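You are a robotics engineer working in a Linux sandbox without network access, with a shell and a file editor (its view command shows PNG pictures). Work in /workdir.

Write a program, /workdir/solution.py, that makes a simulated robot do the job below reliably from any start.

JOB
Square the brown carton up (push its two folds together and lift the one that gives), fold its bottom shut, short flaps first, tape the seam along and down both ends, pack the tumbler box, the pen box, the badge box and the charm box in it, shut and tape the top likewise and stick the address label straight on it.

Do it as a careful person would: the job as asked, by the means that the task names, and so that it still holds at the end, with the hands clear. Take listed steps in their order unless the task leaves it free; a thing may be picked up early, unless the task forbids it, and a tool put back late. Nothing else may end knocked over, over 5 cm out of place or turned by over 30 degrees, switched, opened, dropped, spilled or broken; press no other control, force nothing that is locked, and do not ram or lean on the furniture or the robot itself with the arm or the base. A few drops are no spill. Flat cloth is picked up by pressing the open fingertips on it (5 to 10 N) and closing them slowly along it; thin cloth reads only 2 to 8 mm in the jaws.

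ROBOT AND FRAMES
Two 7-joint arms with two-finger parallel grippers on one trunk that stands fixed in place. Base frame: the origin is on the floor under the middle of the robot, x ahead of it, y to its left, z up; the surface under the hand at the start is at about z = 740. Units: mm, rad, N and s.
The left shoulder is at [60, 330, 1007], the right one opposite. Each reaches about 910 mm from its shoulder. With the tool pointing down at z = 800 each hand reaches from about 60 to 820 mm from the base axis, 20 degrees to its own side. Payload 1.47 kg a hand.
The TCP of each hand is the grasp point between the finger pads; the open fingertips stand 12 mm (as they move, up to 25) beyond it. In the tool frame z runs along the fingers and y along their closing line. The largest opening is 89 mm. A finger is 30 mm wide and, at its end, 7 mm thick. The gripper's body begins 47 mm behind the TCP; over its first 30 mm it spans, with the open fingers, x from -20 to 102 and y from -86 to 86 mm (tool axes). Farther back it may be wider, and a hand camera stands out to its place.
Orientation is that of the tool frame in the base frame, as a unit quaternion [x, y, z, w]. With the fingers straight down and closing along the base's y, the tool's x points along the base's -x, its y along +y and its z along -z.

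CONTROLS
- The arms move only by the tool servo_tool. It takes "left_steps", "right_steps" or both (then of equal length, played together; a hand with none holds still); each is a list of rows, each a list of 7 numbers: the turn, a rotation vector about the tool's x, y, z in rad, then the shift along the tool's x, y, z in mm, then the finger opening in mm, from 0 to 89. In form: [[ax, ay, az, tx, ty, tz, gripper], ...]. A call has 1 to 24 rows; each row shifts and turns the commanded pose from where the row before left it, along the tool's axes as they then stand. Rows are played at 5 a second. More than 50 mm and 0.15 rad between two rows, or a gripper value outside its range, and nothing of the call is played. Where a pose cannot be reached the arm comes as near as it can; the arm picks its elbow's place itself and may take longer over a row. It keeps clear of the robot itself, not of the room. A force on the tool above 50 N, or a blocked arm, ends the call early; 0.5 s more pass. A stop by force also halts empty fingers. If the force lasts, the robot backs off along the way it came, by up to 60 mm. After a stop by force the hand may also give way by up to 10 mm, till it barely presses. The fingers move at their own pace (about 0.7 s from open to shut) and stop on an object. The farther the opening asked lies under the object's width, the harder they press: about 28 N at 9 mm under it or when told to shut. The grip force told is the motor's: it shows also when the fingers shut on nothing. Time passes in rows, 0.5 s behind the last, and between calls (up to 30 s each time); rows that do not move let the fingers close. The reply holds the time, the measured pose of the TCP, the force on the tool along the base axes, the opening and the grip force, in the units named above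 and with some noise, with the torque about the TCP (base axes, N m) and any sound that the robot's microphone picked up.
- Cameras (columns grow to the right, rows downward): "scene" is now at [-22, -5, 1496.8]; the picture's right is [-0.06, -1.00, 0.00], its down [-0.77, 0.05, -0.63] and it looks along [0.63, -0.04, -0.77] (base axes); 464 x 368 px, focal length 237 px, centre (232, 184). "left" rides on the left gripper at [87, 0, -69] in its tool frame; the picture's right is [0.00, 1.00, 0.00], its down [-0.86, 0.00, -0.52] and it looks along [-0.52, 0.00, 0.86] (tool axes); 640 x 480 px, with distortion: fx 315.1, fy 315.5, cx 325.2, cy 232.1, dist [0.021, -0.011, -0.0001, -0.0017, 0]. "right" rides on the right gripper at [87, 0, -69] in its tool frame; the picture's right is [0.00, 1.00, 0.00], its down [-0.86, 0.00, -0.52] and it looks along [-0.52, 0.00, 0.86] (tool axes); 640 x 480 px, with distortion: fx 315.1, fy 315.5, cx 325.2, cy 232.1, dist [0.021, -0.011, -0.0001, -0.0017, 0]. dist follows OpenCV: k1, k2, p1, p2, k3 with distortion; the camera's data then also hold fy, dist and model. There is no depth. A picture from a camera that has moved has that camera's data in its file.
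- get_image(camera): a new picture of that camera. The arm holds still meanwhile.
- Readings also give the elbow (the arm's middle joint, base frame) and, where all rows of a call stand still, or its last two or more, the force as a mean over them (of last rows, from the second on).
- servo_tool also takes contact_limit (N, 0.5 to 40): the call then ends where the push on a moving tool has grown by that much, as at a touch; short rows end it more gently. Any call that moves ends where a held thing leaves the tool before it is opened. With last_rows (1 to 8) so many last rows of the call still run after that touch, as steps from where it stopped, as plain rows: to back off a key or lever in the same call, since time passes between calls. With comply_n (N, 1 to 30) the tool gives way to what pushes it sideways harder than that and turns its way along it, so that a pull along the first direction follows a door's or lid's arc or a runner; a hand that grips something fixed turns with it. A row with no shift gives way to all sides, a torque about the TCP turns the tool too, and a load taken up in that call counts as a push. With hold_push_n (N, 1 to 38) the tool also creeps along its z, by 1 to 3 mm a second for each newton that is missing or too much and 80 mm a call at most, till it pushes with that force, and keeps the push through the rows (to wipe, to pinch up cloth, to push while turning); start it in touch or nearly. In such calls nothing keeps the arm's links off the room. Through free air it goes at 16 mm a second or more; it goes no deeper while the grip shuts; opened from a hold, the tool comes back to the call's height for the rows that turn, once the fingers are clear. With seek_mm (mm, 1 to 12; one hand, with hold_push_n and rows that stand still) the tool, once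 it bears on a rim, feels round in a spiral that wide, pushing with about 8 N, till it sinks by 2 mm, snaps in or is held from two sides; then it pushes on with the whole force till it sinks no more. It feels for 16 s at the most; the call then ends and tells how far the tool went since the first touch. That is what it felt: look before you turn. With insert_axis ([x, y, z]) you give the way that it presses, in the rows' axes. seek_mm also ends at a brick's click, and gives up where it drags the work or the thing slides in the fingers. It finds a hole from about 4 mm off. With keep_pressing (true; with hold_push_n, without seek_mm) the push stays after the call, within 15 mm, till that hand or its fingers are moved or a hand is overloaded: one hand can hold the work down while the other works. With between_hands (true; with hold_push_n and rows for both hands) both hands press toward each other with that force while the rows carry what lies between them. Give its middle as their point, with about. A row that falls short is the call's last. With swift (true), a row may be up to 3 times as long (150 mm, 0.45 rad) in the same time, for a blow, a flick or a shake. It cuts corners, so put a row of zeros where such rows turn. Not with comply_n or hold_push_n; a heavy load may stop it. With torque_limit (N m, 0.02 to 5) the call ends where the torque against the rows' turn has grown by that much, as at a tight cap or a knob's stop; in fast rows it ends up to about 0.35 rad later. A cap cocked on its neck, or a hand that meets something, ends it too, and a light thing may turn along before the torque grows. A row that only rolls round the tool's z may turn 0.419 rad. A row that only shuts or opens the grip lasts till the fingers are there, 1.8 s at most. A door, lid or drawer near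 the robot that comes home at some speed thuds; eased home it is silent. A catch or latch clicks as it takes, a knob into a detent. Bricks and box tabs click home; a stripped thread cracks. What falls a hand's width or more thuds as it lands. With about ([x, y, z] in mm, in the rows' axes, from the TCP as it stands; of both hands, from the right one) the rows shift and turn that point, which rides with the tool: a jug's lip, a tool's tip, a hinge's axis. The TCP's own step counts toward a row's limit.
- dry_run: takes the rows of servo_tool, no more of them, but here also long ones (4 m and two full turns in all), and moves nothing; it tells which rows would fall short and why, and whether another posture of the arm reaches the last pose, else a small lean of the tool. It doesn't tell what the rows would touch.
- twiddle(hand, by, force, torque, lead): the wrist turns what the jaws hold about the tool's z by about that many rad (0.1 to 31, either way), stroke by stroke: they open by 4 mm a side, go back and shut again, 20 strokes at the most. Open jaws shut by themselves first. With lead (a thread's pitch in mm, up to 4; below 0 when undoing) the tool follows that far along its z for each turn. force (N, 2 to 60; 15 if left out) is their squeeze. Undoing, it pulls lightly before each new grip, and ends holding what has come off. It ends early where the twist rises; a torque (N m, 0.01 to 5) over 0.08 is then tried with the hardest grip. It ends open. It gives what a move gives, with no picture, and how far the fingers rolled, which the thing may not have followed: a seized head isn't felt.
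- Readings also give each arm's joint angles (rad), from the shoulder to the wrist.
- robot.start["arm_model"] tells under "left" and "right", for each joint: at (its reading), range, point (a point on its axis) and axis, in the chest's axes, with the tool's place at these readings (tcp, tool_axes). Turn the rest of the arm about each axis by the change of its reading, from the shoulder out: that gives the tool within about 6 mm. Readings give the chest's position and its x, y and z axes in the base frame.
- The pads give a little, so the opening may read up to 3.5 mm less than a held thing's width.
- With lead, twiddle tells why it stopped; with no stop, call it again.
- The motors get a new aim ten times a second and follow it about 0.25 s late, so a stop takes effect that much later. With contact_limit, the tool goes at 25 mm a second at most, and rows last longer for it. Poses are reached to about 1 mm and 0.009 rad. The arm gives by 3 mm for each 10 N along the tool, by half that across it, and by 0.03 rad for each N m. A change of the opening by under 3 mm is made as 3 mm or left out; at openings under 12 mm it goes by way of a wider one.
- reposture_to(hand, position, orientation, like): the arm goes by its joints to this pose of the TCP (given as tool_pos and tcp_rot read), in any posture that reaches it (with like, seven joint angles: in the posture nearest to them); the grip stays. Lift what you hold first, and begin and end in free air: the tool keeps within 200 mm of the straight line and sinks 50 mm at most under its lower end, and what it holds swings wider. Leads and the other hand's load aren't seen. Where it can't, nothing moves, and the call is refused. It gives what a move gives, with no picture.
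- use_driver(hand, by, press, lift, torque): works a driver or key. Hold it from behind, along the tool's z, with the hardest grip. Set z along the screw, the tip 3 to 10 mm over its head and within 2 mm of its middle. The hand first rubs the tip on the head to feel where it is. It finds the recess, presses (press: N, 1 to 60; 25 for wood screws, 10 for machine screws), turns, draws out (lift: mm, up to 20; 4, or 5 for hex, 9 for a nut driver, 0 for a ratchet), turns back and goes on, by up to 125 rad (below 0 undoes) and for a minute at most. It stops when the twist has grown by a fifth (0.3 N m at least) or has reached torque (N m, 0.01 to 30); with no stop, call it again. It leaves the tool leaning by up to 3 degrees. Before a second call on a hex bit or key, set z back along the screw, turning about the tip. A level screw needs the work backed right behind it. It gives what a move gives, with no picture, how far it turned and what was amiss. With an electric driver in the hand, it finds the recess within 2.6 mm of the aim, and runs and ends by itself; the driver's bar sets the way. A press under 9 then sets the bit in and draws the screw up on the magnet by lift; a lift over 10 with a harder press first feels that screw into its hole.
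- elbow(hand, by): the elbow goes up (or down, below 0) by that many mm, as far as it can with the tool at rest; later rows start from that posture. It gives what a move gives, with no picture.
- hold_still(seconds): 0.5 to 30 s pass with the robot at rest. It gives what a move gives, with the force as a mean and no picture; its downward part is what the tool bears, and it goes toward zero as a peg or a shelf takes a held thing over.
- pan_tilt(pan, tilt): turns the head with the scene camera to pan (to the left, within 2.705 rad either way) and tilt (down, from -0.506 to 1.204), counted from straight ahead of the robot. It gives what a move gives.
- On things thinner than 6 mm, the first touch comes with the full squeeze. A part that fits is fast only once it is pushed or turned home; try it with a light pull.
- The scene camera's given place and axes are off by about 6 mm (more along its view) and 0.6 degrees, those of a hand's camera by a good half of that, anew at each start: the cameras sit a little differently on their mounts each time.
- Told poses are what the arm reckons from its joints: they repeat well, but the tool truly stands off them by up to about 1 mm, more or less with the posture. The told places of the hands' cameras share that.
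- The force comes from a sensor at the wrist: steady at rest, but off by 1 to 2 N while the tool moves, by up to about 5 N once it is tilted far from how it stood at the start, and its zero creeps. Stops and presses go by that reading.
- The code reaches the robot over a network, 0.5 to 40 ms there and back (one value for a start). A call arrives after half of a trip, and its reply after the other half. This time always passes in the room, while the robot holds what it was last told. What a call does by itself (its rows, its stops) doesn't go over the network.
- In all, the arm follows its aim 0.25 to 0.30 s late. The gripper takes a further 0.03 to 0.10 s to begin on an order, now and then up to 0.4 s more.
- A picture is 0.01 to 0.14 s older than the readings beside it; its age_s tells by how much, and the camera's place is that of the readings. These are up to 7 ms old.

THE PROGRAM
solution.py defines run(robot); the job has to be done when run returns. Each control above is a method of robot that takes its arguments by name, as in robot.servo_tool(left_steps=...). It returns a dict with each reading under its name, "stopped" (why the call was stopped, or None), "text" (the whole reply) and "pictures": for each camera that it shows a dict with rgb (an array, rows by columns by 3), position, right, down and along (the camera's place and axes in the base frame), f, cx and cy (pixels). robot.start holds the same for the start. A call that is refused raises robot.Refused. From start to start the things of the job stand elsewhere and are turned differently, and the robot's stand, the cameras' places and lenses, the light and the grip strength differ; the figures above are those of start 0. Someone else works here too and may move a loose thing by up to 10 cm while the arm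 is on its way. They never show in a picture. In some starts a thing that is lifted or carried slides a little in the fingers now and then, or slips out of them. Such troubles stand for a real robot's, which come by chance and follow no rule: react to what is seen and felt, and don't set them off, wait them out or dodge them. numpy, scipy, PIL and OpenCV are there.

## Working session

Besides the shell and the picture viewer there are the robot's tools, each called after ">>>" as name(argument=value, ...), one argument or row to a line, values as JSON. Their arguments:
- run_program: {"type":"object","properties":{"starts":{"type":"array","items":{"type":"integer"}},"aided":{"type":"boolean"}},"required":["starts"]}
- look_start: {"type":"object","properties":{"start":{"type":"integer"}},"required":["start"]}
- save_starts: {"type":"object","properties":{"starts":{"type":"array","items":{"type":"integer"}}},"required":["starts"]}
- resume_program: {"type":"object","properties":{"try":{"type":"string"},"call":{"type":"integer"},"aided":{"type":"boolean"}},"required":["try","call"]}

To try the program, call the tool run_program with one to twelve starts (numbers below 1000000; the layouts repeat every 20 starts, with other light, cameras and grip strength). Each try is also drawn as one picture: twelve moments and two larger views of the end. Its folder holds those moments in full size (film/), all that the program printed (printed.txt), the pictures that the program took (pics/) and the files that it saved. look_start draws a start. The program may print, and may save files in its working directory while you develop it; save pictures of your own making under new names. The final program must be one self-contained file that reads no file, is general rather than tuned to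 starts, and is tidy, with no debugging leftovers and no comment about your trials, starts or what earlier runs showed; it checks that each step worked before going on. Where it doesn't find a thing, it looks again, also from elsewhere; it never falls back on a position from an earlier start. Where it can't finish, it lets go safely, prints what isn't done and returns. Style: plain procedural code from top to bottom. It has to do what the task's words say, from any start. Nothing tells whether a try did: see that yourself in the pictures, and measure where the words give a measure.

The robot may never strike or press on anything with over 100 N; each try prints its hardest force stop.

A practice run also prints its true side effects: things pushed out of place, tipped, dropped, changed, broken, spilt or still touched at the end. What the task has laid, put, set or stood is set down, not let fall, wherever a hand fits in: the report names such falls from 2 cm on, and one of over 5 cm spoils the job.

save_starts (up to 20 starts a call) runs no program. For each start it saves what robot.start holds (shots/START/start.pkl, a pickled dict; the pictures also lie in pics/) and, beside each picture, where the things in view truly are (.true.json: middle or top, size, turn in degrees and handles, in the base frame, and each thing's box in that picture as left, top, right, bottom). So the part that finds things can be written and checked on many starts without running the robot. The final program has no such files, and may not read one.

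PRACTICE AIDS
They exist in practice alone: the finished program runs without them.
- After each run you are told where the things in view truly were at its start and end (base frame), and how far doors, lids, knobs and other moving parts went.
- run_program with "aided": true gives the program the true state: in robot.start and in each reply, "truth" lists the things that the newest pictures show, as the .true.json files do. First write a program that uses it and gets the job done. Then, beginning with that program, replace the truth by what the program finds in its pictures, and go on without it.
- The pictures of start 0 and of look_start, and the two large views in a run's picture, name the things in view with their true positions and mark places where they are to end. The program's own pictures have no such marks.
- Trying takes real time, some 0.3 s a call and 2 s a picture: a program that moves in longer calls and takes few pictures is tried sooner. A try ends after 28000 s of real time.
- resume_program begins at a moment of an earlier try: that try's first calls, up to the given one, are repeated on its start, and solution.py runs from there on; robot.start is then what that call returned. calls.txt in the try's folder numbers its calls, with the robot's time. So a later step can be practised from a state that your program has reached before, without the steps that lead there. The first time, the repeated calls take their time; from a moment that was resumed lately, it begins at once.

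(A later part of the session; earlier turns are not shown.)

```bash
cd /workdir; ls runs | tail -3; awk '/== roll/{m=1} m' runs/059_start124/log.txt | grep -E "roll<|round_corner|hold_beside|lift_gun|run_tape<" | cut -c1-170 | head -60
```

```text
058_start130
058_start131
059_start124
298 roll<run_tape r [ 652 -500  969] F[ 2.1 -6.5 -2.9] w22.0 g22 | l [ 462.  -156.1  948.3] F[-2.9  4.2 21.9] T[2.8 2.4 0.8]  
299 roll<run_tape r [ 651 -499  970] F[ 3.6 -7.4 -2.5] w22.0 g22 | l [ 462.  -156.1  948.3] F[-3.   4.1 21.9] T[2.8 2.4 0.7]  
300 roll<run_tape r [ 651 -498  982] F[ 2.5 -6.5 -4.4] w22.3 g22 | l [ 462.  -156.1  948.3] F[-3.   4.4 22.1] T[2.8 2.3 0.4]  
301 roll<run_tape r [ 651 -498  983] F[ 3.9 -7.8 -3.2] w22.3 g22 | l [ 462.  -156.1  948.3] F[-3.3  4.8 22.5] T[2.9 2.5 0.4]  
302 roll<run_tape r [ 650 -498  996] F[ 3.3 -6.6 -4.3] w22.9 g22 | l [ 462.  -156.2  948.2] F[-3.3  4.5 22.2] T[2.7 2.4 0.3] : rip 
302 roll<run_tape r [ 650 -497  997] F[ 3.3 -7.9 -3.9] w22.9 g22 | l [ 462.  -156.2  948.2] F[-3.4  4.5 22.2] T[3.  2.4 0.3]  
304 roll<run_tape r [ 650 -496 1008] F[ 3.4 -7.5 -4.6] w23.2 g22 | l [ 462.  -156.3  948.2] F[-3.7  4.7 22.3] T[3.  2.1 0.5] : rip 
306 round_corner<run_tape r [ 643 -483 1041] F[ 2.  -5.6 -4.2] w23.6 g22 | l [ 461.9 -156.3  948.2] F[-3.2  3.9 21.8] T[2.8 2.2 0.9]  
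307 round_corner<run_tape r [ 642 -478 1047] F[-1.  -0.2 -2.2] w22.0 g22 | l [ 462.  -156.3  948.3] F[-3.2  4.1 22.1] T[3.  2.1 0.5]  
308 round_corner<run_tape r [ 642 -478 1052] F[-1.   0.5 -3.8] w22.0 g22 | l [ 462.  -156.3  948.3] F[-2.9  3.7 21.9] T[3.1 2.2 0.5]  
312 run_tape<run r [ 600 -404 1116] F[-1.3  0.6 -3.5] w22.0 g22 | l [ 461.9 -156.4  948.3] F[-2.7  3.2 21.7] T[3.2 1.9 0.7]  
313 roll<run_tape r [ 600 -405 1109] F[-0.5  0.3  3.1] w22.0 g22 | l [ 461.9 -156.4  948.3] F[-2.7  3.4 21.6] T[3.1 1.8 0.3] : rip 
314 roll<run_tape r [ 600 -405 1107] F[-0.3  0.2  4.8] w22.0 g23 | l [ 461.9 -156.4  948.3] F[-2.7  3.3 21.7] T[3.1 1.8 0.5]  
314 roll<run_tape r [ 600 -405 1107] F[-0.1 -0.2  6.5] w22.0 g22 | l [ 461.9 -156.4  948.3] F[-2.7  3.3 21.6] T[3.  1.8 0.4]  
316 roll<run_tape r [ 582 -375 1113] F[-0.4 -0.1  5.6] w22.0 g21 | l [ 461.9 -156.4  948.3] F[-2.2  2.4 21.3] T[3.1 1.7 0.6] : rip 
318 roll<run_tape r [ 566 -344 1118] F[-0.5  0.2  5.7] w22.0 g22 | l [ 462.  -156.4  948.3] F[-2.4  3.3 21.6] T[3.3 1.7 0.6] : rip, rip 
320 roll<run_tape r [ 548 -315 1122] F[-0.2 -0.6  7.5] w22.0 g22 | l [ 462.  -156.5  948.3] F[-2.2  2.9 21.3] T[3.1 1.7 0.3] : rip 
322 roll<run_tape r [ 531 -283 1126] F[-0.7 -0.5  6.5] w22.0 g21 | l [ 462.  -156.5  948.3] F[-1.8  2.  21.1] T[3.2 1.6 0.5] : rip 
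323 roll<run_tape r [ 514 -253 1128] F[-0.8 -0.5  6.9] w22.0 g22 | l [ 462.  -156.5  948.3] F[-2.   2.5 21. ] T[3.1 1.7 0.1] : rip 
323 == hold_beside_seam 928.5
326 back_off<hold_beside_seam l [ 462 -154  974] F[ 0.5 -0.7  1.9] w76.3  
326 back_off<hold_beside_seam l [ 462 -154  974] F[ 0.5 -0.7  1.9] w76.3  
328 hold_beside_seam<run_tape l [ 527 -110  980] F[ 0.4 -0.1  1.4] w0.0  
330 bear_down<hold_beside_seam l [ 527 -110  955] F[0.2 0.  1.9] w0.0  
330 bear_down<hold_beside_seam l [ 527 -110  955] F[-1.   2.8 12. ] w0.0  
331 bear_down<hold_beside_seam l [ 528 -110  954] F[-3.9  5.9 20.3] w0.0  
332 hold_beside_seam<run_tape l [ 527 -109  954] F[ 2.5 -4.3 20.5] w0.0  
334 roll<run_tape r [ 491 -212 1131] F[-0.4 -0.5 10. ] w22.0 g22 | l [ 526.7 -109.1  954.3] F[ 4.6 -7.4 19.1] T[-1.7 -0.5 -0.1] : rip 
337 roll<run_tape r [ 468 -171 1129] F[-1.1 -0.5  8.4] w22.0 g22 | l [ 526.4 -108.6  954.3] F[ 3.4 -5.7 19.5] T[-1.7 -0.3  0. ] : rip 
339 roll<run_tape r [ 445 -129 1124] F[-1.2  0.4  7.9] w22.0 g22 | l [ 526.1 -108.4  954.5] F[ 3.  -5.4 19.5] T[-1.5 -0.3  0. ] : rip 
341 roll<run_tape r [ 423  -89 1116] F[-1.5  0.   6.3] w22.0 g22 | l [ 525.9 -107.9  954.5] F[ 2.1 -3.7 20.3] T[-1.2  0.   0. ] : rip 
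343 roll<run_tape r [ 401  -49 1104] F[-1.  -0.1  6.9] w22.0 g22 | l [ 526.  -107.5  954.5] F[ 1.6 -2.2 21.1] T[-0.4  0.  -0.2] : rip 
348 round_corner<run_tape r [ 369    9 1058] F[-1.   0.7 -3.5] w22.0 g22 | l [ 526.1 -107.8  954.4] F[ 1.7 -3.3 20.6] T[-0.7 -0.1  0.3]  
353 run_tape<run r [346  52 992] F[-1.2  0.8 -3.6] w22.0 g22 | l [ 526.1 -107.8  954.4] F[ 1.6 -3.3 20.7] T[-0.8  0.  -0.2]  
354 roll<run_tape r [352  38 993] F[-2.   2.3 -3.4] w22.0 g22 | l [ 526.2 -108.1  954.4] F[ 2.5 -4.4 20.3] T[-0.9 -0.2 -0.3]  
354 roll<run_tape r [353  37 993] F[-3.5  4.9 -3.1] w22.0 g22 | l [ 527.  -108.6  954.3] F[ 4.4 -5.9 19.6] T[-1.3 -0.2 -0.1] : rip 
355 roll<run_tape r [354  34 992] F[-3.4  4.6 -3.6] w22.0 g22 | l [ 527.4 -108.4  954.3] F[ 4.7 -5.8 19.7] T[-1.4 -0.4  0.1]  
356 roll<run_tape r [355  32 992] F[-4.   5.  -3.6] w22.0 g22 | l [ 527.4 -108.3  954.3] F[ 5.  -6.2 19.6] T[-1.3 -0.6  0.1]  
357 roll<run_tape r [356  30 993] F[-4.2  5.  -3.5] w22.0 g22 | l [ 527.8 -108.1  954.3] F[ 5.5 -6.2 19.5] T[-1.4 -0.8  0.2]  
358 roll<run_tape r [358  28 979] F[-4.8  5.5 -3. ] w22.0 g22 | l [ 528.2 -108.   954.5] F[ 5.7 -6.3 19.5] T[-1.4 -0.8  0.2] : rip 
359 roll<run_tape r [359  25 979] F[-4.4  5.2 -3.1] w22.0 g22 | l [ 528.5 -107.7  954.5] F[ 5.9 -5.5 19.6] T[-1.4 -0.7  0.1]  
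359 roll<run_tape r [360  23 979] F[-5.1  5.3 -3.3] w22.0 g22 | l [ 528.9 -107.6  954.6] F[ 6.3 -5.8 19.5] T[-1.1 -1.   0.2]  
359 == lift_gun 928.5
360 back_off<lift_gun r [355  32 978] F[-1.3  1.  -3.8] w22.0 g22  
362 back_off<lift_gun r [ 376   -5 1107] F[-1.2  1.2 -3.7] w22.0 g22  
366 lift_gun<run r [ 583 -376 1192] F[-1.4  0.7 -3.7] w22.0 g22 : snap 
```

```bash
cd /workdir; ls runs/059_start124 | head -30; grep -n "^def hold_beside_seam" -A9 src/p6_tape.py
```

```text
calls.txt
end.json
end.png
film
film.png
log.txt
pics
printed.txt
solution.py
v01.json
v01.png
v02.json
v02.png
v03.json
v03.png
v04.json
v04.png
v05.json
v05.png
232:def hold_beside_seam(top):
233-    """The left fingertips leave the seam to the gun and hold the carton down by its far flap."""
234-    pose = holding_pose(top)
235-    back_off('left', shifted(aim('left'), 35 * Z))
236-    insist(go('left', opened(shifted(pose, 35 * Z), 76), shifted(pose, 25 * Z)))
237-    bear_down('left', pose, 22)
238-    go('left', shifted(aim('left'), 6 * heading(things['carton']['turn']) - 2 * Z), step=3)       # against the roller's last push
239-
240-
241-def push_on(normal):
```

```bash
cd /workdir/src; wc -l p*.py d0_debug.py; cat mk.sh rs.sh; cat p1_motion.py
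```

```text
  473 p1_motion.py
  145 p2_vision.py
  154 p3_find.py
  303 p4_boxes.py
  355 p5_carton.py
  389 p6_tape.py
   86 p7_label.py
   38 p8_run.py
   99 d0_debug.py
 2042 total
#!/bin/bash
cd /workdir/src; cat "$@" > ../solution.py; python3 -m py_compile ../solution.py; python3 undefined.py ../solution.py; date
#!/bin/bash
# usage: rs.sh try pklprefix body.py   -> builds a solution.py that goes on from that dump; prints the call number
cd /workdir/src; pk=$(ls ../runs/$1/at$2_*.pkl | head -1)
echo "DUMP = '$(base64 -w0 $pk)'" > ../tmp/dump.py
./mk.sh p[1-8]_*.py d0_debug.py ../tmp/dump.py $3
t=$((10#$2)); grep hold_still ../runs/$1/calls.txt | awk -v t=$t '($2-t)^2<0.6'
"""Makes up the order carton, packs it, tapes it and labels it.

Units are mm, N, s and degrees (joints in rad). A pose is (place of the TCP, tool axes, finger opening).
A step that cannot be finished raises RuntimeError with the reason.
"""
import itertools
import re

import cv2
import numpy as np
from scipy.spatial.transform import Rotation

X, Y, Z = np.eye(3)
HANDS = ('left', 'right')
SIDE = {'left': 1, 'right': -1}
TABLE = 740
EASY_POSTURE = np.array([0.6, -0.3, -0.4, 2.0, -0.2, 1.3, 0.0])
PARTS = {'gun': [((-88, -16), (135, 24, 48)), ((35, 10), (100, 100, 60)), ((110, -35), (100, 50, 60))],
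         'label block': [((0, 0), (58, 96, 90)), ((0, 0), (117, 78, 92)), ((0, 0), (76, 116, 12))]}

state = {}      # the robot, its last readings and what each hand was last told
things = {}     # name -> upright block on the table: place 'at', heading 'turn' and 'size'


# ---------------------------------------------------------------- geometry

def sin(angle):
    return np.sin(np.radians(angle))


def cos(angle):
    return np.cos(np.radians(angle))


def unit(vector):
    return np.asarray(vector, float) / np.linalg.norm(vector)


def heading(angle):
    return np.array([cos(angle), sin(angle), 0.0])


def bearing(vector):
    return np.degrees(np.arctan2(vector[1], vector[0]))


def wrap(angle, period=360):
    return (angle + period / 2) % period - period / 2


def spin(axis, angle):
    return Rotation.from_rotvec(unit(axis) * np.radians(angle)).as_matrix()


def frame(along, camera_side):
    """Tool axes with the fingers along one direction and the camera toward another."""
    z = unit(along)
    x = unit(camera_side - z * (camera_side @ z))
    return np.column_stack([x, np.cross(z, x), z])


def point(place, height):
    return np.array([place[0], place[1], height], float)


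def block(place, turn, size):
    return {'at': point(place, TABLE), 'turn': turn, 'size': np.array(size, float)}


def finger_length(opening):
    """How far the fingertips stand beyond the TCP."""
    return np.interp(opening, [0, 30, 45, 60, 75, 89], [25, 24.3, 23, 21, 17.5, 12])


def tips_at(place, axes, opening):
    return place - finger_length(opening) * axes[:, 2], axes, opening


def tips_on(place, normal, axes, opening):
    """The pose in which the fingertips, their middle over a place, just touch a face with that normal."""
    stand_off = 15 * abs(normal @ axes[:, 0]) + (7 + opening / 2) * abs(normal @ axes[:, 1])
    return tips_at(place + stand_off * normal, axes, opening)


def shifted(pose, by):
    return (pose[0] + by, *pose[1:])


def opened(pose, opening):
    return pose[0], pose[1], opening


def between(start, goal, count):
    turn = Rotation.from_matrix(start[1].T @ goal[1]).as_rotvec()
    return [(start[0] + (goal[0] - start[0]) * k / count,
             start[1] @ Rotation.from_rotvec(turn * k / count).as_matrix(), goal[2]) for k in range(1, count + 1)]


def apart(one, other):
    """Distance and angle between two poses."""
    return np.linalg.norm(one[0] - other[0]), np.degrees(Rotation.from_matrix(one[1].T @ other[1]).magnitude())


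def rows_needed(start, goal, step, twist):
    distance, angle = apart(start, goal)
    return int(max(distance / step, angle / twist)) + 1


def filled_in(path):
    poses = [path[0]]
    for start, goal in zip(path, path[1:]):
        poses += between(start, goal, rows_needed(start, goal, 40, 8))
    return poses


# ---------------------------------------------------------------- room to move

def hand_points(opening, load=()):
    """Points on the skin of the hand and of what it carries, in tool axes."""
    tip, half = finger_length(opening), opening / 2
    parts = [((-15, 15), (half, half + 8), (tip - 22, tip)), ((-15, 15), (half, half + 16), (tip - 42, tip - 22)),
             ((-15, 15), (0, half + 42), (-47, -33)), ((-30, 30), (0, 52), (-150, -47)),
             ((30, 105), (0, 16), (-95, -62)), ((-58, -30), (0, 25), (-115, -80)), ((-40, 40), (0, 40), (-285, -150))]
    points = []
    for part in parts:
        ticks = [np.linspace(low, high, int((high - low) / 28) + 2) for low, high in part]
        points.append(np.stack(np.meshgrid(*ticks), -1).reshape(-1, 3))
    points = np.vstack(points)
    return np.vstack([points, points * [1, -1, 1], np.reshape(load, (-1, 3))])


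def gaps(points, blocks):
    """The distance of each point from the nearest block, below 0 inside."""
    nearest = np.full(points.shape[:-1], 999.0)
    for thing in blocks:
        along, offset = heading(thing['turn']), points - thing['at']
        outside = np.stack([abs(offset @ along) - thing['size'][0] / 2,
                            abs(offset @ np.cross(Z, along)) - thing['size'][1] / 2, offset[..., 2] - thing['size'][2]])
        nearest = np.minimum(nearest, np.linalg.norm(np.maximum(outside, 0), axis=0) + np.minimum(outside.max(0), 0))
    return nearest


def parts_of(name, thing):
    return [block(thing['at'] + spin(Z, thing['turn']) @ point(middle, 0), thing['turn'], size)
            for middle, size in PARTS.get(name, [((0, 0), thing['size'])])]


def others(*names):
    return state['fixtures'] + [part for name, thing in things.items() if name not in names for part in parts_of(name, thing)]


def swept(poses, load=()):
    return np.vstack([place + hand_points(opening, load) @ axes.T for place, axes, opening in poses])


def points_of(thing):
    """Points all through a block."""
    ticks = [np.linspace(-side / 2, side / 2, int(side / 25) + 2) for side in thing['size']]
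    local = np.stack(np.meshgrid(*ticks), -1).reshape(-1, 3) + thing['size'][2] / 2 * Z
    return thing['at'] + local @ spin(Z, thing['turn']).T


def clearance(poses, blocks, load=()):
    return gaps(swept(poses, load), blocks).min()


# ---------------------------------------------------------------- the arms' joints

def arm_chain(hand, postures):
    """Tool place, tool axes, joint places and joint axes for each row of joint angles."""
    model = state['model'][hand]
    axes, origin = np.tile(np.eye(3), (len(postures), 1, 1)), np.tile(state['chest'], (len(postures), 1))
    places, directions = [], []
    for axis, place, angle in zip(model['axis'], model['point'], (postures - model['at']).T[:, :, None, None]):
        places.append(axes @ place + origin)
        directions.append(axes @ axis)
        skew = np.cross(np.eye(3), unit(axis))
        axes = axes @ (np.eye(3) + np.sin(angle) * skew + (1 - np.cos(angle)) * (skew @ skew))
        origin = places[-1] - axes @ place
    return axes @ model['tcp'] + origin, axes @ model['tool_axes'].T, np.stack(places, 1), np.stack(directions, 1)


def solve_arm(hand, pose, postures, rounds):
    """Draws each posture to the pose by the least change; gives the postures, their misses and joint places."""
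    limits = state['model'][hand]['range']
    for _ in range(rounds):
        place, axes, joints, directions = arm_chain(hand, postures)
        error = np.c_[(pose[0] - place) / 300, np.cross(axes, pose[1], axisa=1, axisb=0).sum(1) / 2]
        jacobian = np.concatenate([np.cross(directions, place[:, None] - joints) / 300, directions], 2)
        normal = jacobian.transpose(0, 2, 1) @ jacobian + 1e-3 * np.eye(6)
        change = (jacobian @ np.linalg.solve(normal, error[..., None]))[..., 0]
        change *= np.minimum(1, 0.4 / (1e-9 + abs(change).max(1)))[:, None]
        postures = np.clip(postures + change, *limits.T)
    place, axes, joints, _ = arm_chain(hand, postures)
    return postures, np.linalg.norm(pose[0] - place, axis=1) + 100 * np.linalg.norm(axes - pose[1], axis=(1, 2)), joints


def ease(hand, postures, path):
    """How well the arm follows a path from each posture: about its least margin to a joint limit, in rad."""
    low, high = state['model'][hand]['range'].T
    score = np.full(len(postures), 0.5)
    for pose in filled_in(path):
        after, miss, joints = solve_arm(hand, pose, postures, 3)
        forearm = np.linspace(joints[:, 3], joints[:, 5], 5)
        score = np.min([score, np.minimum(after - low, high - after).min(1) - np.maximum(0, miss - 2) / 10,
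                        0.9 - abs(after - postures).max(1), (joints[:, 3, 2] - 880) / 300, (joints[:, 5, 2] - TABLE - 60) / 100,
                        (gaps(forearm, others()).min(0) - 50) / 100], axis=0)
        postures = after
    return score


def postures_for(hand, path, count=120):
    """Postures at the start of a path, each with its ease."""
    seeds = np.random.default_rng(0).uniform(-1, 1, (count, 7)) * [1.2, 0.8, 1.2, 0.6, 2.8, 1.5, 2.8]
    postures, miss, _ = solve_arm(hand, path[0], EASY_POSTURE + seeds, 30)
    postures = postures[miss < 2]
    return postures, ease(hand, postures, path) if len(postures) else np.zeros(0)


def reachable(hand, path, margin=0.15):
    if any(stretch(hand, pose) > 730 for pose in path):
        return False
    return max(postures_for(hand, path, 60)[1], default=0) > margin


def shoulder(hand):
    return state['chest'] + state['model'][hand]['point'][0]


def stretch(hand, pose):
    """The distance of the wrist from the shoulder."""
    return np.linalg.norm(pose[0] - 247 * pose[1][:, 2] - shoulder(hand))


# ---------------------------------------------------------------- readings and moves

def note(reply):
    state['readings'].update(reply)
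    state['rips'] += len(re.findall(r'\brip\b', reply['text']))     # the sound of tape coming off its roll
    return reply


def reading(hand, name):
    return np.array(state['readings'][hand + '_' + name], float)


def measured(hand):
    return reading(hand, 'tool_pos'), Rotation.from_quat(reading(hand, 'tcp_rot')).as_matrix(), state['aim'][hand][2]


def aim(hand):
    return state['aim'][hand]


def force(hand):
    return reading(hand, 'contact_force')


def wait(seconds):
    note(state['robot'].hold_still(seconds=seconds))


def begin(robot):
    state.update(robot=robot, readings=dict(robot.start), chest=np.array(robot.start['chest position'], float),
                 aim={hand: (None, None, 89) for hand in HANDS}, load={hand: () for hand in HANDS}, fixtures=[], touches=[],
                 rips=0, slide=0, camera_error={hand: np.zeros(3) for hand in HANDS},
                 tints={camera: [] for camera in (*HANDS, 'scene')})
    things.clear()
    state['model'] = {hand: {key: np.array(value, float) for key, value in robot.start['arm_model'][hand].items()}
                      for hand in HANDS}
    state['aim'] = {hand: measured(hand) for hand in HANDS}


def rows_of(poses):
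    return [np.r_[Rotation.from_matrix(a[1].T @ b[1]).as_rotvec(), a[1].T @ (b[0] - a[0]), b[2]].tolist()
            for a, b in zip(poses, poses[1:])]


def move(paths, step=40, twist=7.5, resumes=4, **limits):
    """Takes one hand or both through their lists of poses. Gives why it was stopped, or None.

    The robot also stops where open fingertips lose touch with a thing; then the move goes on.
    """
    poses = {hand: [aim(hand)] for hand in paths}
    for goals in zip(*paths.values()):
        count = max(rows_needed(poses[hand][-1], goal, step, twist) for hand, goal in zip(paths, goals))
        for hand, goal in zip(paths, goals):
            poses[hand] += between(poses[hand][-1], goal, count)
    for first in range(0, min(map(len, poses.values())) - 1, 24):
        rows = {}
        for hand in paths:
            part = poses[hand][first:first + 25]
            rows[hand + '_steps'] = rows_of(part)
            state['aim'][hand] = part[-1]
        reply = note(state['robot'].servo_tool(**rows, **limits))
        if reply['stopped']:
            state['aim'] = {hand: measured(hand) for hand in HANDS}
            lost = re.search(r'row (\d+) \((\w+) hand\): the held thing left', reply['stopped'])
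            if lost and resumes and not len(state['load'][lost[2]]):
                return move({hand: poses[hand][first + int(lost[1]):] for hand in paths}, step, twist, resumes - 1, **limits)
            return reply['stopped']
        for hand in paths:
            distance, angle = apart(aim(hand), measured(hand))
            if max(distance, 2 * angle) > 10 + 3 * np.linalg.norm(force(hand)):
                state['aim'][hand] = measured(hand)
                return 'the %s arm fell short' % hand
    return None


def go(hand, *path, **options):
    return move({hand: path}, **options)


def insist(stopped):
    if stopped:
        raise RuntimeError('a move was stopped: ' + stopped)


def both(pose_of, *stages, **options):
    """Moves both hands through the same stages; pose_of(hand, *stage) is a hand's pose at a stage."""
    return move({hand: [pose_of(hand, *stage) for stage in stages] for hand in HANDS}, **options)


def bear_down(hand, pose, newtons):
    """Presses down at a pose with that force; gives how far above the pose the hand stays."""
    depth = 0
    for _ in range(7):
        go(hand, shifted(pose, -depth * Z), step=8)
        missing = newtons - force(hand)[2]
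        if abs(missing) < 2:
            break
        depth += np.clip(0.6 * missing, -7, 7)
    return measured(hand)[0][2] - pose[0][2]


def back_off(hand, *path):
    """A move away from a touch, slow at first."""
    stopped = go(hand, path[0], step=15)
    return go(hand, *path) if stopped or path[1:] else None


def set_jaws(hand, opening):
    if go(hand, opened(aim(hand), opening)):
        go(hand, opened(aim(hand), opening))


def raised(hand, pose, height):
    """The pose lifted to a height, and drawn toward the shoulder as far as the arm's length demands."""
    pose = shifted(pose, max(0, height - pose[0][2]) * Z)
    for _ in range(40):
        if stretch(hand, pose) > 670:
            pose = shifted(pose, 10 * unit(point(shoulder(hand) - pose[0] + 247 * pose[1][:, 2], 0)))
    return pose


def way_over(hand, start, goal):
    """The lowest way from one pose to another that keeps the hand and its load off everything."""
    load = state['load'][hand]
    room = min(25, clearance([start, goal], others(), load) - 2)
    way = [start, goal]
    for height in range(880, 1240, 50):
        if clearance(filled_in(way), others(), load) >= room:
            break
        way = [start, raised(hand, start, height), opened(raised(hand, goal, height), goal[2]), goal]
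    return way


def swing_room(hand, *postures):
    """The hand's least clearance while the joints turn evenly from one posture to the next."""
    postures = [reading(hand, 'joint angles'), *postures]
    places, axes, _, _ = arm_chain(hand, np.vstack([np.linspace(a, b, 16) for a, b in zip(postures, postures[1:])]))
    return clearance([(place, axis, 89) for place, axis in zip(places, axes)], others(), state['load'][hand])


def swing(hand, posture, halvings=2):
    """Turns the joints evenly to a posture, in halves where the robot refuses the whole swing."""
    place, axes, _, _ = arm_chain(hand, posture[None])
    try:
        note(state['robot'].reposture_to(hand=hand, position=place[0].tolist(), like=posture.tolist(),
                                         orientation=Rotation.from_matrix(axes[0]).as_quat().tolist()))
    except state['robot'].Refused:
        halfway = (reading(hand, 'joint angles') + posture) / 2
        return halvings > 0 and swing(hand, halfway, halvings - 1) and swing(hand, posture, halvings - 1)
    state['aim'][hand] = measured(hand)
    return True


def swing_like(hand, pose, posture):
    """Turns the arm by its joints to a pose or above it, in about the given posture, if there is room for that."""
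    goals = [solve_arm(hand, shifted(pose, height * Z), posture[None], 30)[0][0] for height in (0, 100, 200)]
    upright = (reading(hand, 'joint angles') + goals[0]) / 2
    upright[[1, 3]] = 0, 2.4        # the upper arm straight up and the forearm level
    ways = [[goal] for goal in goals] + [[upright, goal] for goal in goals]
    return any(swing_room(hand, *way) > 25 and all(swing(hand, stage) for stage in way) for way in ways)


def swing_to(hand, path, tried):
    """Turns the arm by its joints to the start of a path, into a posture not yet tried that can follow the rest."""
    room = min(35, swing_room(hand, reading(hand, 'joint angles')) - 3)
    postures, scores = postures_for(hand, path)
    costs = (0.03 * abs(postures - reading(hand, 'joint angles')).sum(1) + 0.05 * abs(postures - EASY_POSTURE)[:, :4].sum(1)
             - scores)
    refused = []
    for posture in [postures[index] for index in np.argsort(costs) if scores[index] > 0.05]:
        if any(abs(posture - other).max() < 0.5 for other in tried + refused) or swing_room(hand, posture) < room:
            continue
        if swing(hand, posture):
            tried.append(posture)
            return True
        refused.append(posture)
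        if len(refused) > 3:
            break
    return False


def change_posture(hand, path, tried):
    """High above the table, swings the arm into a posture from which it can follow the path, and goes to its start."""
    reach_of_load = np.linalg.norm(np.reshape(state['load'][hand], (-1, 3)), axis=1).max(initial=0)
    height = TABLE + 100 + max(170, things['carton']['size'][2] if 'carton' in things else 0, reach_of_load)
    if aim(hand)[0][2] < height - 30:
        go(hand, raised(hand, aim(hand), height))
    home = (np.array([380, 400 * SIDE[hand], height]), *path[0][1:])
    places = [home, path[0]] if reach_of_load else [path[0], home]
    for toward in (0, 90, -90):
        for entry in [raised(hand, pose, height + more) for more in (0, 150) for pose in places]:
            way = way_over(hand, entry, path[0])
            if swing_to(hand, way + path[1:], tried):
                return go(hand, *way)
        swing_to(hand, [(home[0] + 130 * Z, frame(X - Z, heading(toward)), 89)], [])
    return go(hand, *way_over(hand, aim(hand), path[0]))


def can_follow(hand, path):
    """Whether the arm as it stands gets along a path, both by its model and by the robot's dry run."""
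    poses = [aim(hand), *path]
    return (ease(hand, reading(hand, 'joint angles')[None], poses)[0] > 0.03
            and 'fall short' not in state['robot'].dry_run(**{hand + '_steps': rows_of(poses)[:24]})['text'])


def travel(hand, *path):
    """Brings the hand through free air to the first pose of a path, in a posture that can follow the rest.

    Gives why it was stopped, or None.
    """
    path, stopped, tried = list(path), 'short', []
    way = way_over(hand, aim(hand), path[0])
    if ease(hand, reading(hand, 'joint angles')[None], way + path[1:])[0] > 0.12:
        stopped = go(hand, *way[1:])
    for _ in range(4):
        arrived = not stopped and (len(path) == 1 or can_follow(hand, path[1:]))
        blocked = stopped and 'short' not in stopped
        if arrived or blocked:
            break
        stopped = change_posture(hand, path, tried)
    return stopped


def set_elbow(hand, height):
    note(state['robot'].elbow(hand=hand, by=float(np.clip(height - reading(hand, 'elbow')[2], -300, 300))))


def park(hand):
    """Takes the hand to its own side, out of the other's way and out of the head camera's view."""
    place = np.array([330, 520 * SIDE[hand] - 60, 1020.0])
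    travel(hand, (place, frame(-Z + 0.4 * X, heading(-60 * SIDE[hand])), aim(hand)[2]))


def take_posture(hand, pose, posture):
    """Brings the hand high above a pose, with the arm in about the given posture."""
    go(hand, raised(hand, aim(hand), 1020))
    if not swing_like(hand, raised(hand, pose, 1020), posture):
        park(hand)
        swing_like(hand, raised(hand, pose, 1020), posture)
```

```bash
cd /workdir/src; cat p6_tape.py
```

```text
# ---------------------------------------------------------------- taping

GUN_TILT = 43       # of the fingers from the normal of the gun's side; the handle then rests against the palm
GRIPPING_POSTURE = np.array([-0.6, -0.3, 0.1, 2.4, 0.9, 0.7, 1.7])
TAPING_POSTURE = np.array([1.6, -1.6, -1.45, 1.5, -0.5, 1.2, -0.25])       # the elbow out to the right
BRIDGING_POSTURE = np.array([0.7, 0.2, 0.15, 1.9, 0.15, 0.5, -0.3])        # the left elbow high, clear of the right wrist
ROLLER = 11         # its radius
PUSH = 10           # on the roller


def gun_pose(roller, ahead, up):
    """The hand on the gun's handle, from the roller's place, the way that the gun points, and the side of its roll."""
    side = np.cross(ahead, up)
    return roller - 187 * ahead + 33.5 * up + side, frame(ahead * sin(GUN_TILT) - side * cos(GUN_TILT), -ahead), 0


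def resting_gun_pose(gun):
    ahead, up = heading(gun['turn']), heading(gun['turn'] + 90)
    return gun_pose(gun['at'] + 141.5 * ahead - 50.5 * up + 31.5 * Z, ahead, up)


def carrying_pose():
    """The gun still on its side, high up to the right of the carton."""
    return gun_pose(np.array([640, -600, 1020]), X, Y)


def taping_pose(along, height, angle):
    """The roller at a place over the seam, with the gun at an angle to the seam."""
    seam = heading(things['carton']['turn'])
    ahead = -seam * cos(angle) - Z * sin(angle)
    return gun_pose(in_carton(along, 0, height) - state['slide'] * ahead, ahead, Z * cos(angle) - seam * sin(angle))


def hovering_pose(top, angle):
    """The gun well above the right end of the carton, turned about the grip."""
    return taping_pose(-170 - 190 * cos(angle + 10), top + 260 - 190 * sin(angle + 10), angle)


def taping_stages(top):
    """The roller's way up the right end, along the seam and down the left end: place, height, gun angle, face's slope.

    The gun points into each face, since a push across it would pry the jaws open.
    """
    end = LENGTH / 2 + ROLLER
    return ([(-end, top - depth, 143, 180) for depth in (48, 34, 20, 8)]
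            + [(along, top + ROLLER, np.interp(along, [-120, 0, 120], [108, 88, 50]), 90) for along in np.linspace(-114, 114, 11)]
            + [(end, top - depth, 12, 0) for depth in (6, 20, 34, 48)])


def approach_path(top):
    along, height, angle, _ = taping_stages(top)[0]
    return [hovering_pose(top, angle), taping_pose(along - 30, top + 50, angle), taping_pose(along - 30, height, angle)]


def leaving_path(top, along, height, angle):
    """Off the face that the roller is on, and up. A level gun would bring the wrist against the left shoulder."""
    away = np.sign(along) * (height < top)
    return [taping_pose(along + 12 * away, height + 15 * (not away), angle), taping_pose(along + 12 * away, top + 45, max(angle, 35))]


def stroke_path(top):
    stages = [stage[:3] for stage in taping_stages(top)]
    return approach_path(top) + [taping_pose(*stage) for stage in stages] + leaving_path(top, *stages[-1])


def has_gun():
    """A twist can wedge the handle, so that the jaws stand wider than it is."""
    return 18 < reading('right', 'width') < 45 and reading('right', 'finger_force') > 8


def butt_pose(gun, camera_side, lean, rise=0):
    """The hand on the butt of a gun that rests on its nose at an angle rise. The fingers point toward the nose by lean."""
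    ahead, up = heading(gun['turn']), heading(gun['turn'] + 90 - 180 * gun['form'])
    grip = spin(np.cross(Z, ahead), rise) @ (33 * Z - (262 + rise / 4) * ahead)
    return gun['at'] + 150 * ahead - 16 * up + grip, frame(ahead * sin(lean) - Z * cos(lean), camera_side * ahead), 0


def gun_lane():
    """Where a gun that lay badly is put straight, clear of the carton and of the table's edges."""
    near, left = state['table']
    return dict(block((max(560, near + 270), max(-620, left - 1060)), 0, state['gun home']['size']), form=0)


def is_handy(path):
    """Whether the right hand gets along a path at the gun, with the arm neither stretched nor folded up."""
    return (all(270 < stretch('right', pose) < 695 for pose in path) and clearance(filled_in(path), others('gun')) > 8
            and reachable('right', path))


def flip_gun(side):
    """Lifts the gun by its butt, swings it past plumb and lays it down over its nose, on its other side.

    The hand draws back as it sinks, or the nose would stub on the table.
    """
    lane = gun_lane()
    things.pop('gun')
    state['load']['right'] = np.vstack([cuboid((70, 130, 285)) @ spin(Y, -side * angle) for angle in (0, 25, 50)])
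    go('right', raised('right', aim('right'), TABLE + 340), step=12)
    arc = [shifted(butt_pose(lane, -side, np.interp(rise, [0, 70], [25, 70]), rise), np.interp(rise, [40, 80], [-40, 40]) * X)
           for rise in range(80, -1, -10)]
    if has_gun():
        insist(travel('right', shifted(arc[0], 50 * Z), *arc) and has_gun())
    for pose in arc:
        for drawn_back in (0,) if pose is arc[-1] else (0, 15, 30):
            if not has_gun() or not go('right', shifted(pose, -drawn_back * X), step=10, twist=4, contact_limit=15):
                break
    things['gun'] = lane


def turn_gun_round():
    """Takes a gun that lies badly by its butt, and flips it or draws it straight. One out of reach is slid nearer first."""
    gun, lane = things['gun'], gun_lane()
    for lean, side in itertools.product((40, 15, -10, -30), (-1, 1)):
        grip, flip = opened(butt_pose(gun, side, lean), 56), gun['form'] and lean == 40
        drawn = [dict(gun, at=lane['at'], turn=turn) for turn in np.linspace(wrap(gun['turn']), 0, 7)]
        onward = [raised('right', grip, TABLE + 340)] if flip else [butt_pose(stage, side, lean) for stage in drawn]
        path = [over(grip), grip, *onward]
        if is_handy(path):
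            break
    else:
        way = lane['at'] - gun['at']
        return slide('gun', [way * min(1, most / np.linalg.norm(way)) for most in (160, 80)], 10)
    insist(travel('right', *path))
    found = match(picture('right'), 'gun', [forms_of('gun')[gun['form']][1]], gun['at'], [gun['turn']])
    if found['seen'] > 0.5 and np.linalg.norm(found['at'] - gun['at']) < 20:
        grip = opened(butt_pose(dict(gun, at=found['at'], turn=found['turn']), side, lean), 56)
    if not (go('right', over(grip), over(grip, 45), step=25) or go('right', grip, contact_limit=8)):
        set_jaws('right', 0)
    if has_gun() and flip:
        flip_gun(side)
    elif has_gun():
        go('right', *onward, step=12, twist=5, contact_limit=15)
        things['gun'] = drawn[-1]
    release('right', 56)
    back_off('right', over(aim('right')))


def tip_gun_over(view):
    """Draws a gun that stands on its edge over by the top of its roll, which is sought at both ends of the handle."""
    handle = things['gun']
    ahead = max(heading(handle['turn']), -heading(handle['turn']), key=lambda way: sample(
        view, coloured(view, 'tape'), handle['at'] + 70 * Z + np.linspace(80, 130, 12)[:, None] * way).sum())
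    middle = handle['at'] + 115 * ahead
    for way in (np.cross(ahead, Z), np.cross(Z, ahead)):
        if on_table(middle + 90 * way) and gaps((middle + 70 * way + 20 * Z)[None], others('gun'))[0] > 15:
            things['gun'] = block(middle + 14 * way, bearing(ahead), (100, 30, 108))
            return slide('gun', [65 * way - 9 * Z], 8)
    raise RuntimeError('there is no room to lay the tape gun on its side')


def take_gun():
    """Grips the gun by its handle, coming down behind the roll, and lifts it."""
    for _ in range(8):
        view = find('gun')
        gun = things['gun']
        if gun['form'] == 2:
            tip_gun_over(view)
            continue
        rest = opened(resting_gun_pose(gun), 56)
        ready = shifted(over(rest, 20), 125 * Z)
        path = [ready, rest, raised('right', rest, 1000), carrying_pose()]
        if not is_home(gun) and (gun['form'] or not is_handy(path)):
            turn_gun_round()
            continue
        swing_like('right', carrying_pose(), GRIPPING_POSTURE)
        insist(travel('right', *path))
        found = match(picture('right'), 'gun', [forms_of('gun')[0][1]], gun['at'], [gun['turn']])
        if found['seen'] < 0.15 or np.linalg.norm(found['at'] - gun['at']) > 20:
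            continue
        if not (go('right', shifted(ready, -85 * Z), step=25) or go('right', over(rest, 20), rest, contact_limit=8)):
            set_jaws('right', 0)
            if holds('right', 23) and not go('right', shifted(aim('right'), 50 * Z), step=8) and holds('right', 23):
                body = np.vstack([points_of(part) for part in parts_of('gun', things.pop('gun'))])
                state['load']['right'], state['slide'] = (body - rest[0]) @ rest[1], 0
                return
        set_jaws('right', 56)
        back_off('right', over(aim('right'), 20), ready)
    raise RuntimeError('the tape gun could not be picked up')


def lay_gun_down():
    """Lays the gun at its own place, if it is still in the hand."""
    rest = resting_gun_pose(state['gun home'])
    if has_gun():
        swing_like('right', carrying_pose(), GRIPPING_POSTURE)
        above = [raised('right', rest, 1000), shifted(rest, 60 * Z)]
        stopped = travel('right', *above, rest) or go('right', above[1], step=30)
        insist(has_gun() and stopped)
    if has_gun():
        lower('right', rest)
    release('right', 56)
    things['gun'] = state['gun home']
    back_off('right', over(aim('right'), 20), raised('right', over(aim('right'), 20), 950))


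def is_home(gun):
    home = state['gun home']
    return gun['form'] == 0 and np.linalg.norm(gun['at'] - home['at']) < 25 and abs(wrap(gun['turn'] - home['turn'])) < 15


def keep_gun_at_home():
    """Looks whether the gun lies where it belongs, and brings it there if it slipped from the hand."""
    for _ in range(4):
        find('gun')
        if is_home(things['gun']):
            return
        take_gun()
        lay_gun_down()
    raise RuntimeError('the tape gun could not be put back')


def holding_pose(top):
    return tips_on(in_carton(75, 66, top), Z, pitched(heading(things['carton']['turn'] - 40), 35), 0)


def bridge_flaps(top):
    """The left fingertips press both long flaps shut, one on each side of the seam."""
    seam = heading(things['carton']['turn'])
    path = [tips_on(in_carton(70, 0, top + height), Z, pitched(seam, pitch), 76)
            for height, pitch in ((85, 60), (0, 60), (-5, 48), (-8, 35))]
    make_way('left', *path)
    take_posture('left', path[0], BRIDGING_POSTURE)
    insist(travel('left', *path, holding_pose(top), shifted(holding_pose(top), 120 * Z)))
    set_elbow('left', 1300)
    insist(go('left', *path[1:], step=7, twist=4))
    if bear_down('left', shifted(path[-1], 8 * Z), 23) > 7:
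        raise RuntimeError('the flaps do not lie flat')


def hold_beside_seam(top):
    """The left fingertips leave the seam to the gun and hold the carton down by its far flap."""
    pose = holding_pose(top)
    back_off('left', shifted(aim('left'), 35 * Z))
    insist(go('left', opened(shifted(pose, 35 * Z), 76), shifted(pose, 25 * Z)))
    bear_down('left', pose, 22)
    go('left', shifted(aim('left'), 6 * heading(things['carton']['turn']) - 2 * Z), step=3)       # against the roller's last push


def push_on(normal):
    return (force('right') - state['tare']) @ normal


def roll(stages, extra):
    """Rolls along one face with an even push. Gives the depth, beyond the arm's give, that this took."""
    seam = heading(things['carton']['turn'])
    for along, height, angle, slope in stages:
        normal = seam * cos(slope) + Z * sin(slope)
        give = 0.7 + 1.1 * sin(angle + 10 - slope) ** 2       # mm per N
        state['roller at'] = along, height, angle
        for _ in range(5):
            insist(go('right', shifted(taping_pose(along, height, angle), -(PUSH * give + extra) * normal), step=6, twist=3))
            missing = PUSH - push_on(normal)
            if reading('right', 'width') > 23.5:
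                missing = min(missing, 0)
            extra += 0.7 * missing * give
            if abs(extra) > 20 or reading('right', 'width') > 28:
                raise RuntimeError('the gun or the carton has shifted')
            if missing < 1.5:
                break
    return extra


def allow_for_slide(extra):
    """A roller that meets the carton early shows that the gun has slid forward in the jaws."""
    early = max(0, -3 - extra)
    state['slide'] += early
    if state['slide'] > 28:
        raise RuntimeError('the gun has slid too far in the jaws')
    return extra + early


def check_tape_runs():
    """The tape does not take under a roller that stands askew."""
    if not state['rips']:
        raise RuntimeError('no tape comes off the roll')
    state['rips'] = 0


def round_corner(along, height, angle):
    """Carries the last push on toward an edge, so that the roller goes over it by itself."""
    pressed = aim('right')[0] - taping_pose(*state['roller at'])[0]
    state['roller at'] = along, height, angle
    insist(go('right', shifted(taping_pose(along, height, angle), pressed), step=4, twist=3))


def poise_gun(top):
    """Brings the gun over the right end, in the posture in which the arm can make the whole stroke."""
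    hover = approach_path(top)[0]
    entry = shifted(hover, np.array([0, -120, 0]))
    insist(go('right', raised('right', aim('right'), 1000), carrying_pose(), step=30))
    if not swing_like('right', entry, TAPING_POSTURE):
        insist(change_posture('right', [entry, *stroke_path(top)], []))
    insist(go('right', entry, hover))
    set_elbow('right', 1075)
    wait(0.5)
    state['tare'] = force('right')      # the gun's weight, and the sensor's zero at this tilt


def touch_right_end(top):
    """Comes down beside the right end and feels for it with the roller. Gives how much farther it is than it seemed."""
    along, height, angle, _ = taping_stages(top)[0]
    hover, above, beside = approach_path(top)
    insist(go('right', hover, above, step=25))
    state['roller at'], state['rips'] = (along - 30, height, angle), 0
    insist(go('right', beside, contact_limit=7))
    go('right', taping_pose(along + 12, height, angle), step=3, contact_limit=4)
    bear_down('left', aim('left'), 23)      # a stop eases both hands
    return 3 + (measured('right')[0] - taping_pose(along, height, angle)[0]) @ heading(things['carton']['turn'])


def run_tape(top):
    """The roller comes clear of each edge before it is pushed onto the next face; pushed into an edge it would jam."""
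    stages = taping_stages(top)
    roll(stages[:4], allow_for_slide(touch_right_end(top)) - 5)
    for height in range(2, 40, 5):
        round_corner(stages[0][0], top + height, 135)
        if height > ROLLER and push_on(-heading(things['carton']['turn'])) < 2:
            break
    check_tape_runs()
    insist(go('right', taping_pose(stages[4][0], top + max(height, ROLLER + 4), stages[4][2]), step=6, twist=3))
    extra = allow_for_slide(roll(stages[4:10], -2))
    check_tape_runs()
    hold_beside_seam(top)
    allow_for_slide(roll(stages[10:-4], extra))
    check_tape_runs()
    round_corner(LENGTH / 2 + 6, top + ROLLER, 32)
    along, height, angle, _ = stages[-4]
    insist(go('right', taping_pose(along + 8, top + 3, 22), taping_pose(along + 8, height, angle), step=4, twist=3))
    roll(stages[-4:], -2)


def lift_gun(top):
    """Draws the gun off the carton, which cuts the tape, and takes it back above it, under the left arm."""
    if 'roller at' in state:
        along, height, angle = state.pop('roller at')
        offset = measured('right')[0] - taping_pose(along, height, angle)[0]
        path = [shifted(pose, point(offset, max(0, offset[2]))) for pose in leaving_path(top, along, height, angle)]
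        if back_off('right', *path):
            go('right', taping_pose(along + 6 * np.sign(along), top + 60, max(angle, 50)), step=10, twist=4)
        go('right', taping_pose(min(along, -60), top + 90, max(angle, 35)), hovering_pose(top, 60))


def tape_share(view, places):
    """The share of these places in line with the seam at which the tape stands out from the card beside it."""
    across = heading(things['carton']['turn'] - 90)
    points = np.array([[place + offset * across for offset in (-12, -6, 6, 12, -56, -46, 46, 56)] for place in places])
    saturation, value = (np.median(sample(view, view[key], points).reshape(-1, 2, 4), axis=2) for key in ('saturation', 'value'))
    return np.mean((saturation[:, 0] > saturation[:, 1] + 0.08) | (value[:, 0] > 1.12 * value[:, 1]))


def is_taped(top):
    """Looks at the seam and at both ends."""
    size = (LENGTH, WIDTH, top - TABLE)
    state['carton forms'] = [(size, [(cuboid(size), 1), (cuboid((LENGTH - 20, 56, 0), foot=size[2]), 0)])]
    if tape_share(find_carton(), [in_carton(along, 0, top) for along in range(-110, 111, 10)]) < 0.85:
        things['carton']['size'][2] += 60
        return False
    for hand, aside in (('right', 85), ('left', -40)):
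        tail = [in_carton(SIDE[hand] * LENGTH / 2, 0, top - depth) for depth in range(12, 41, 4)]
        if tape_share(look(hand, tail[-1], 260, 45, aside), tail) < 0.85:
            return False
    return True


def tape_seam(top):
    for _ in range(7):
        persist(bridge_flaps, top)
        things['carton']['size'][2] = top - TABLE
        take_gun()
        try:
            poise_gun(top)
            run_tape(top)
        except RuntimeError as trouble:
            print('A stroke of tape was broken off: %s.' % trouble)
        lift_gun(top)
        lay_gun_down()
        back_off('left', shifted(aim('left'), 100 * Z))
        try:
            keep_gun_at_home()
        except RuntimeError as trouble:
            if has_gun():
                raise
            print('The tape gun is not back in its place: %s.' % trouble)
        if is_taped(top):
            return
        centre_carton(top)
    raise RuntimeError('the tape does not run along the seam and down both ends')
```

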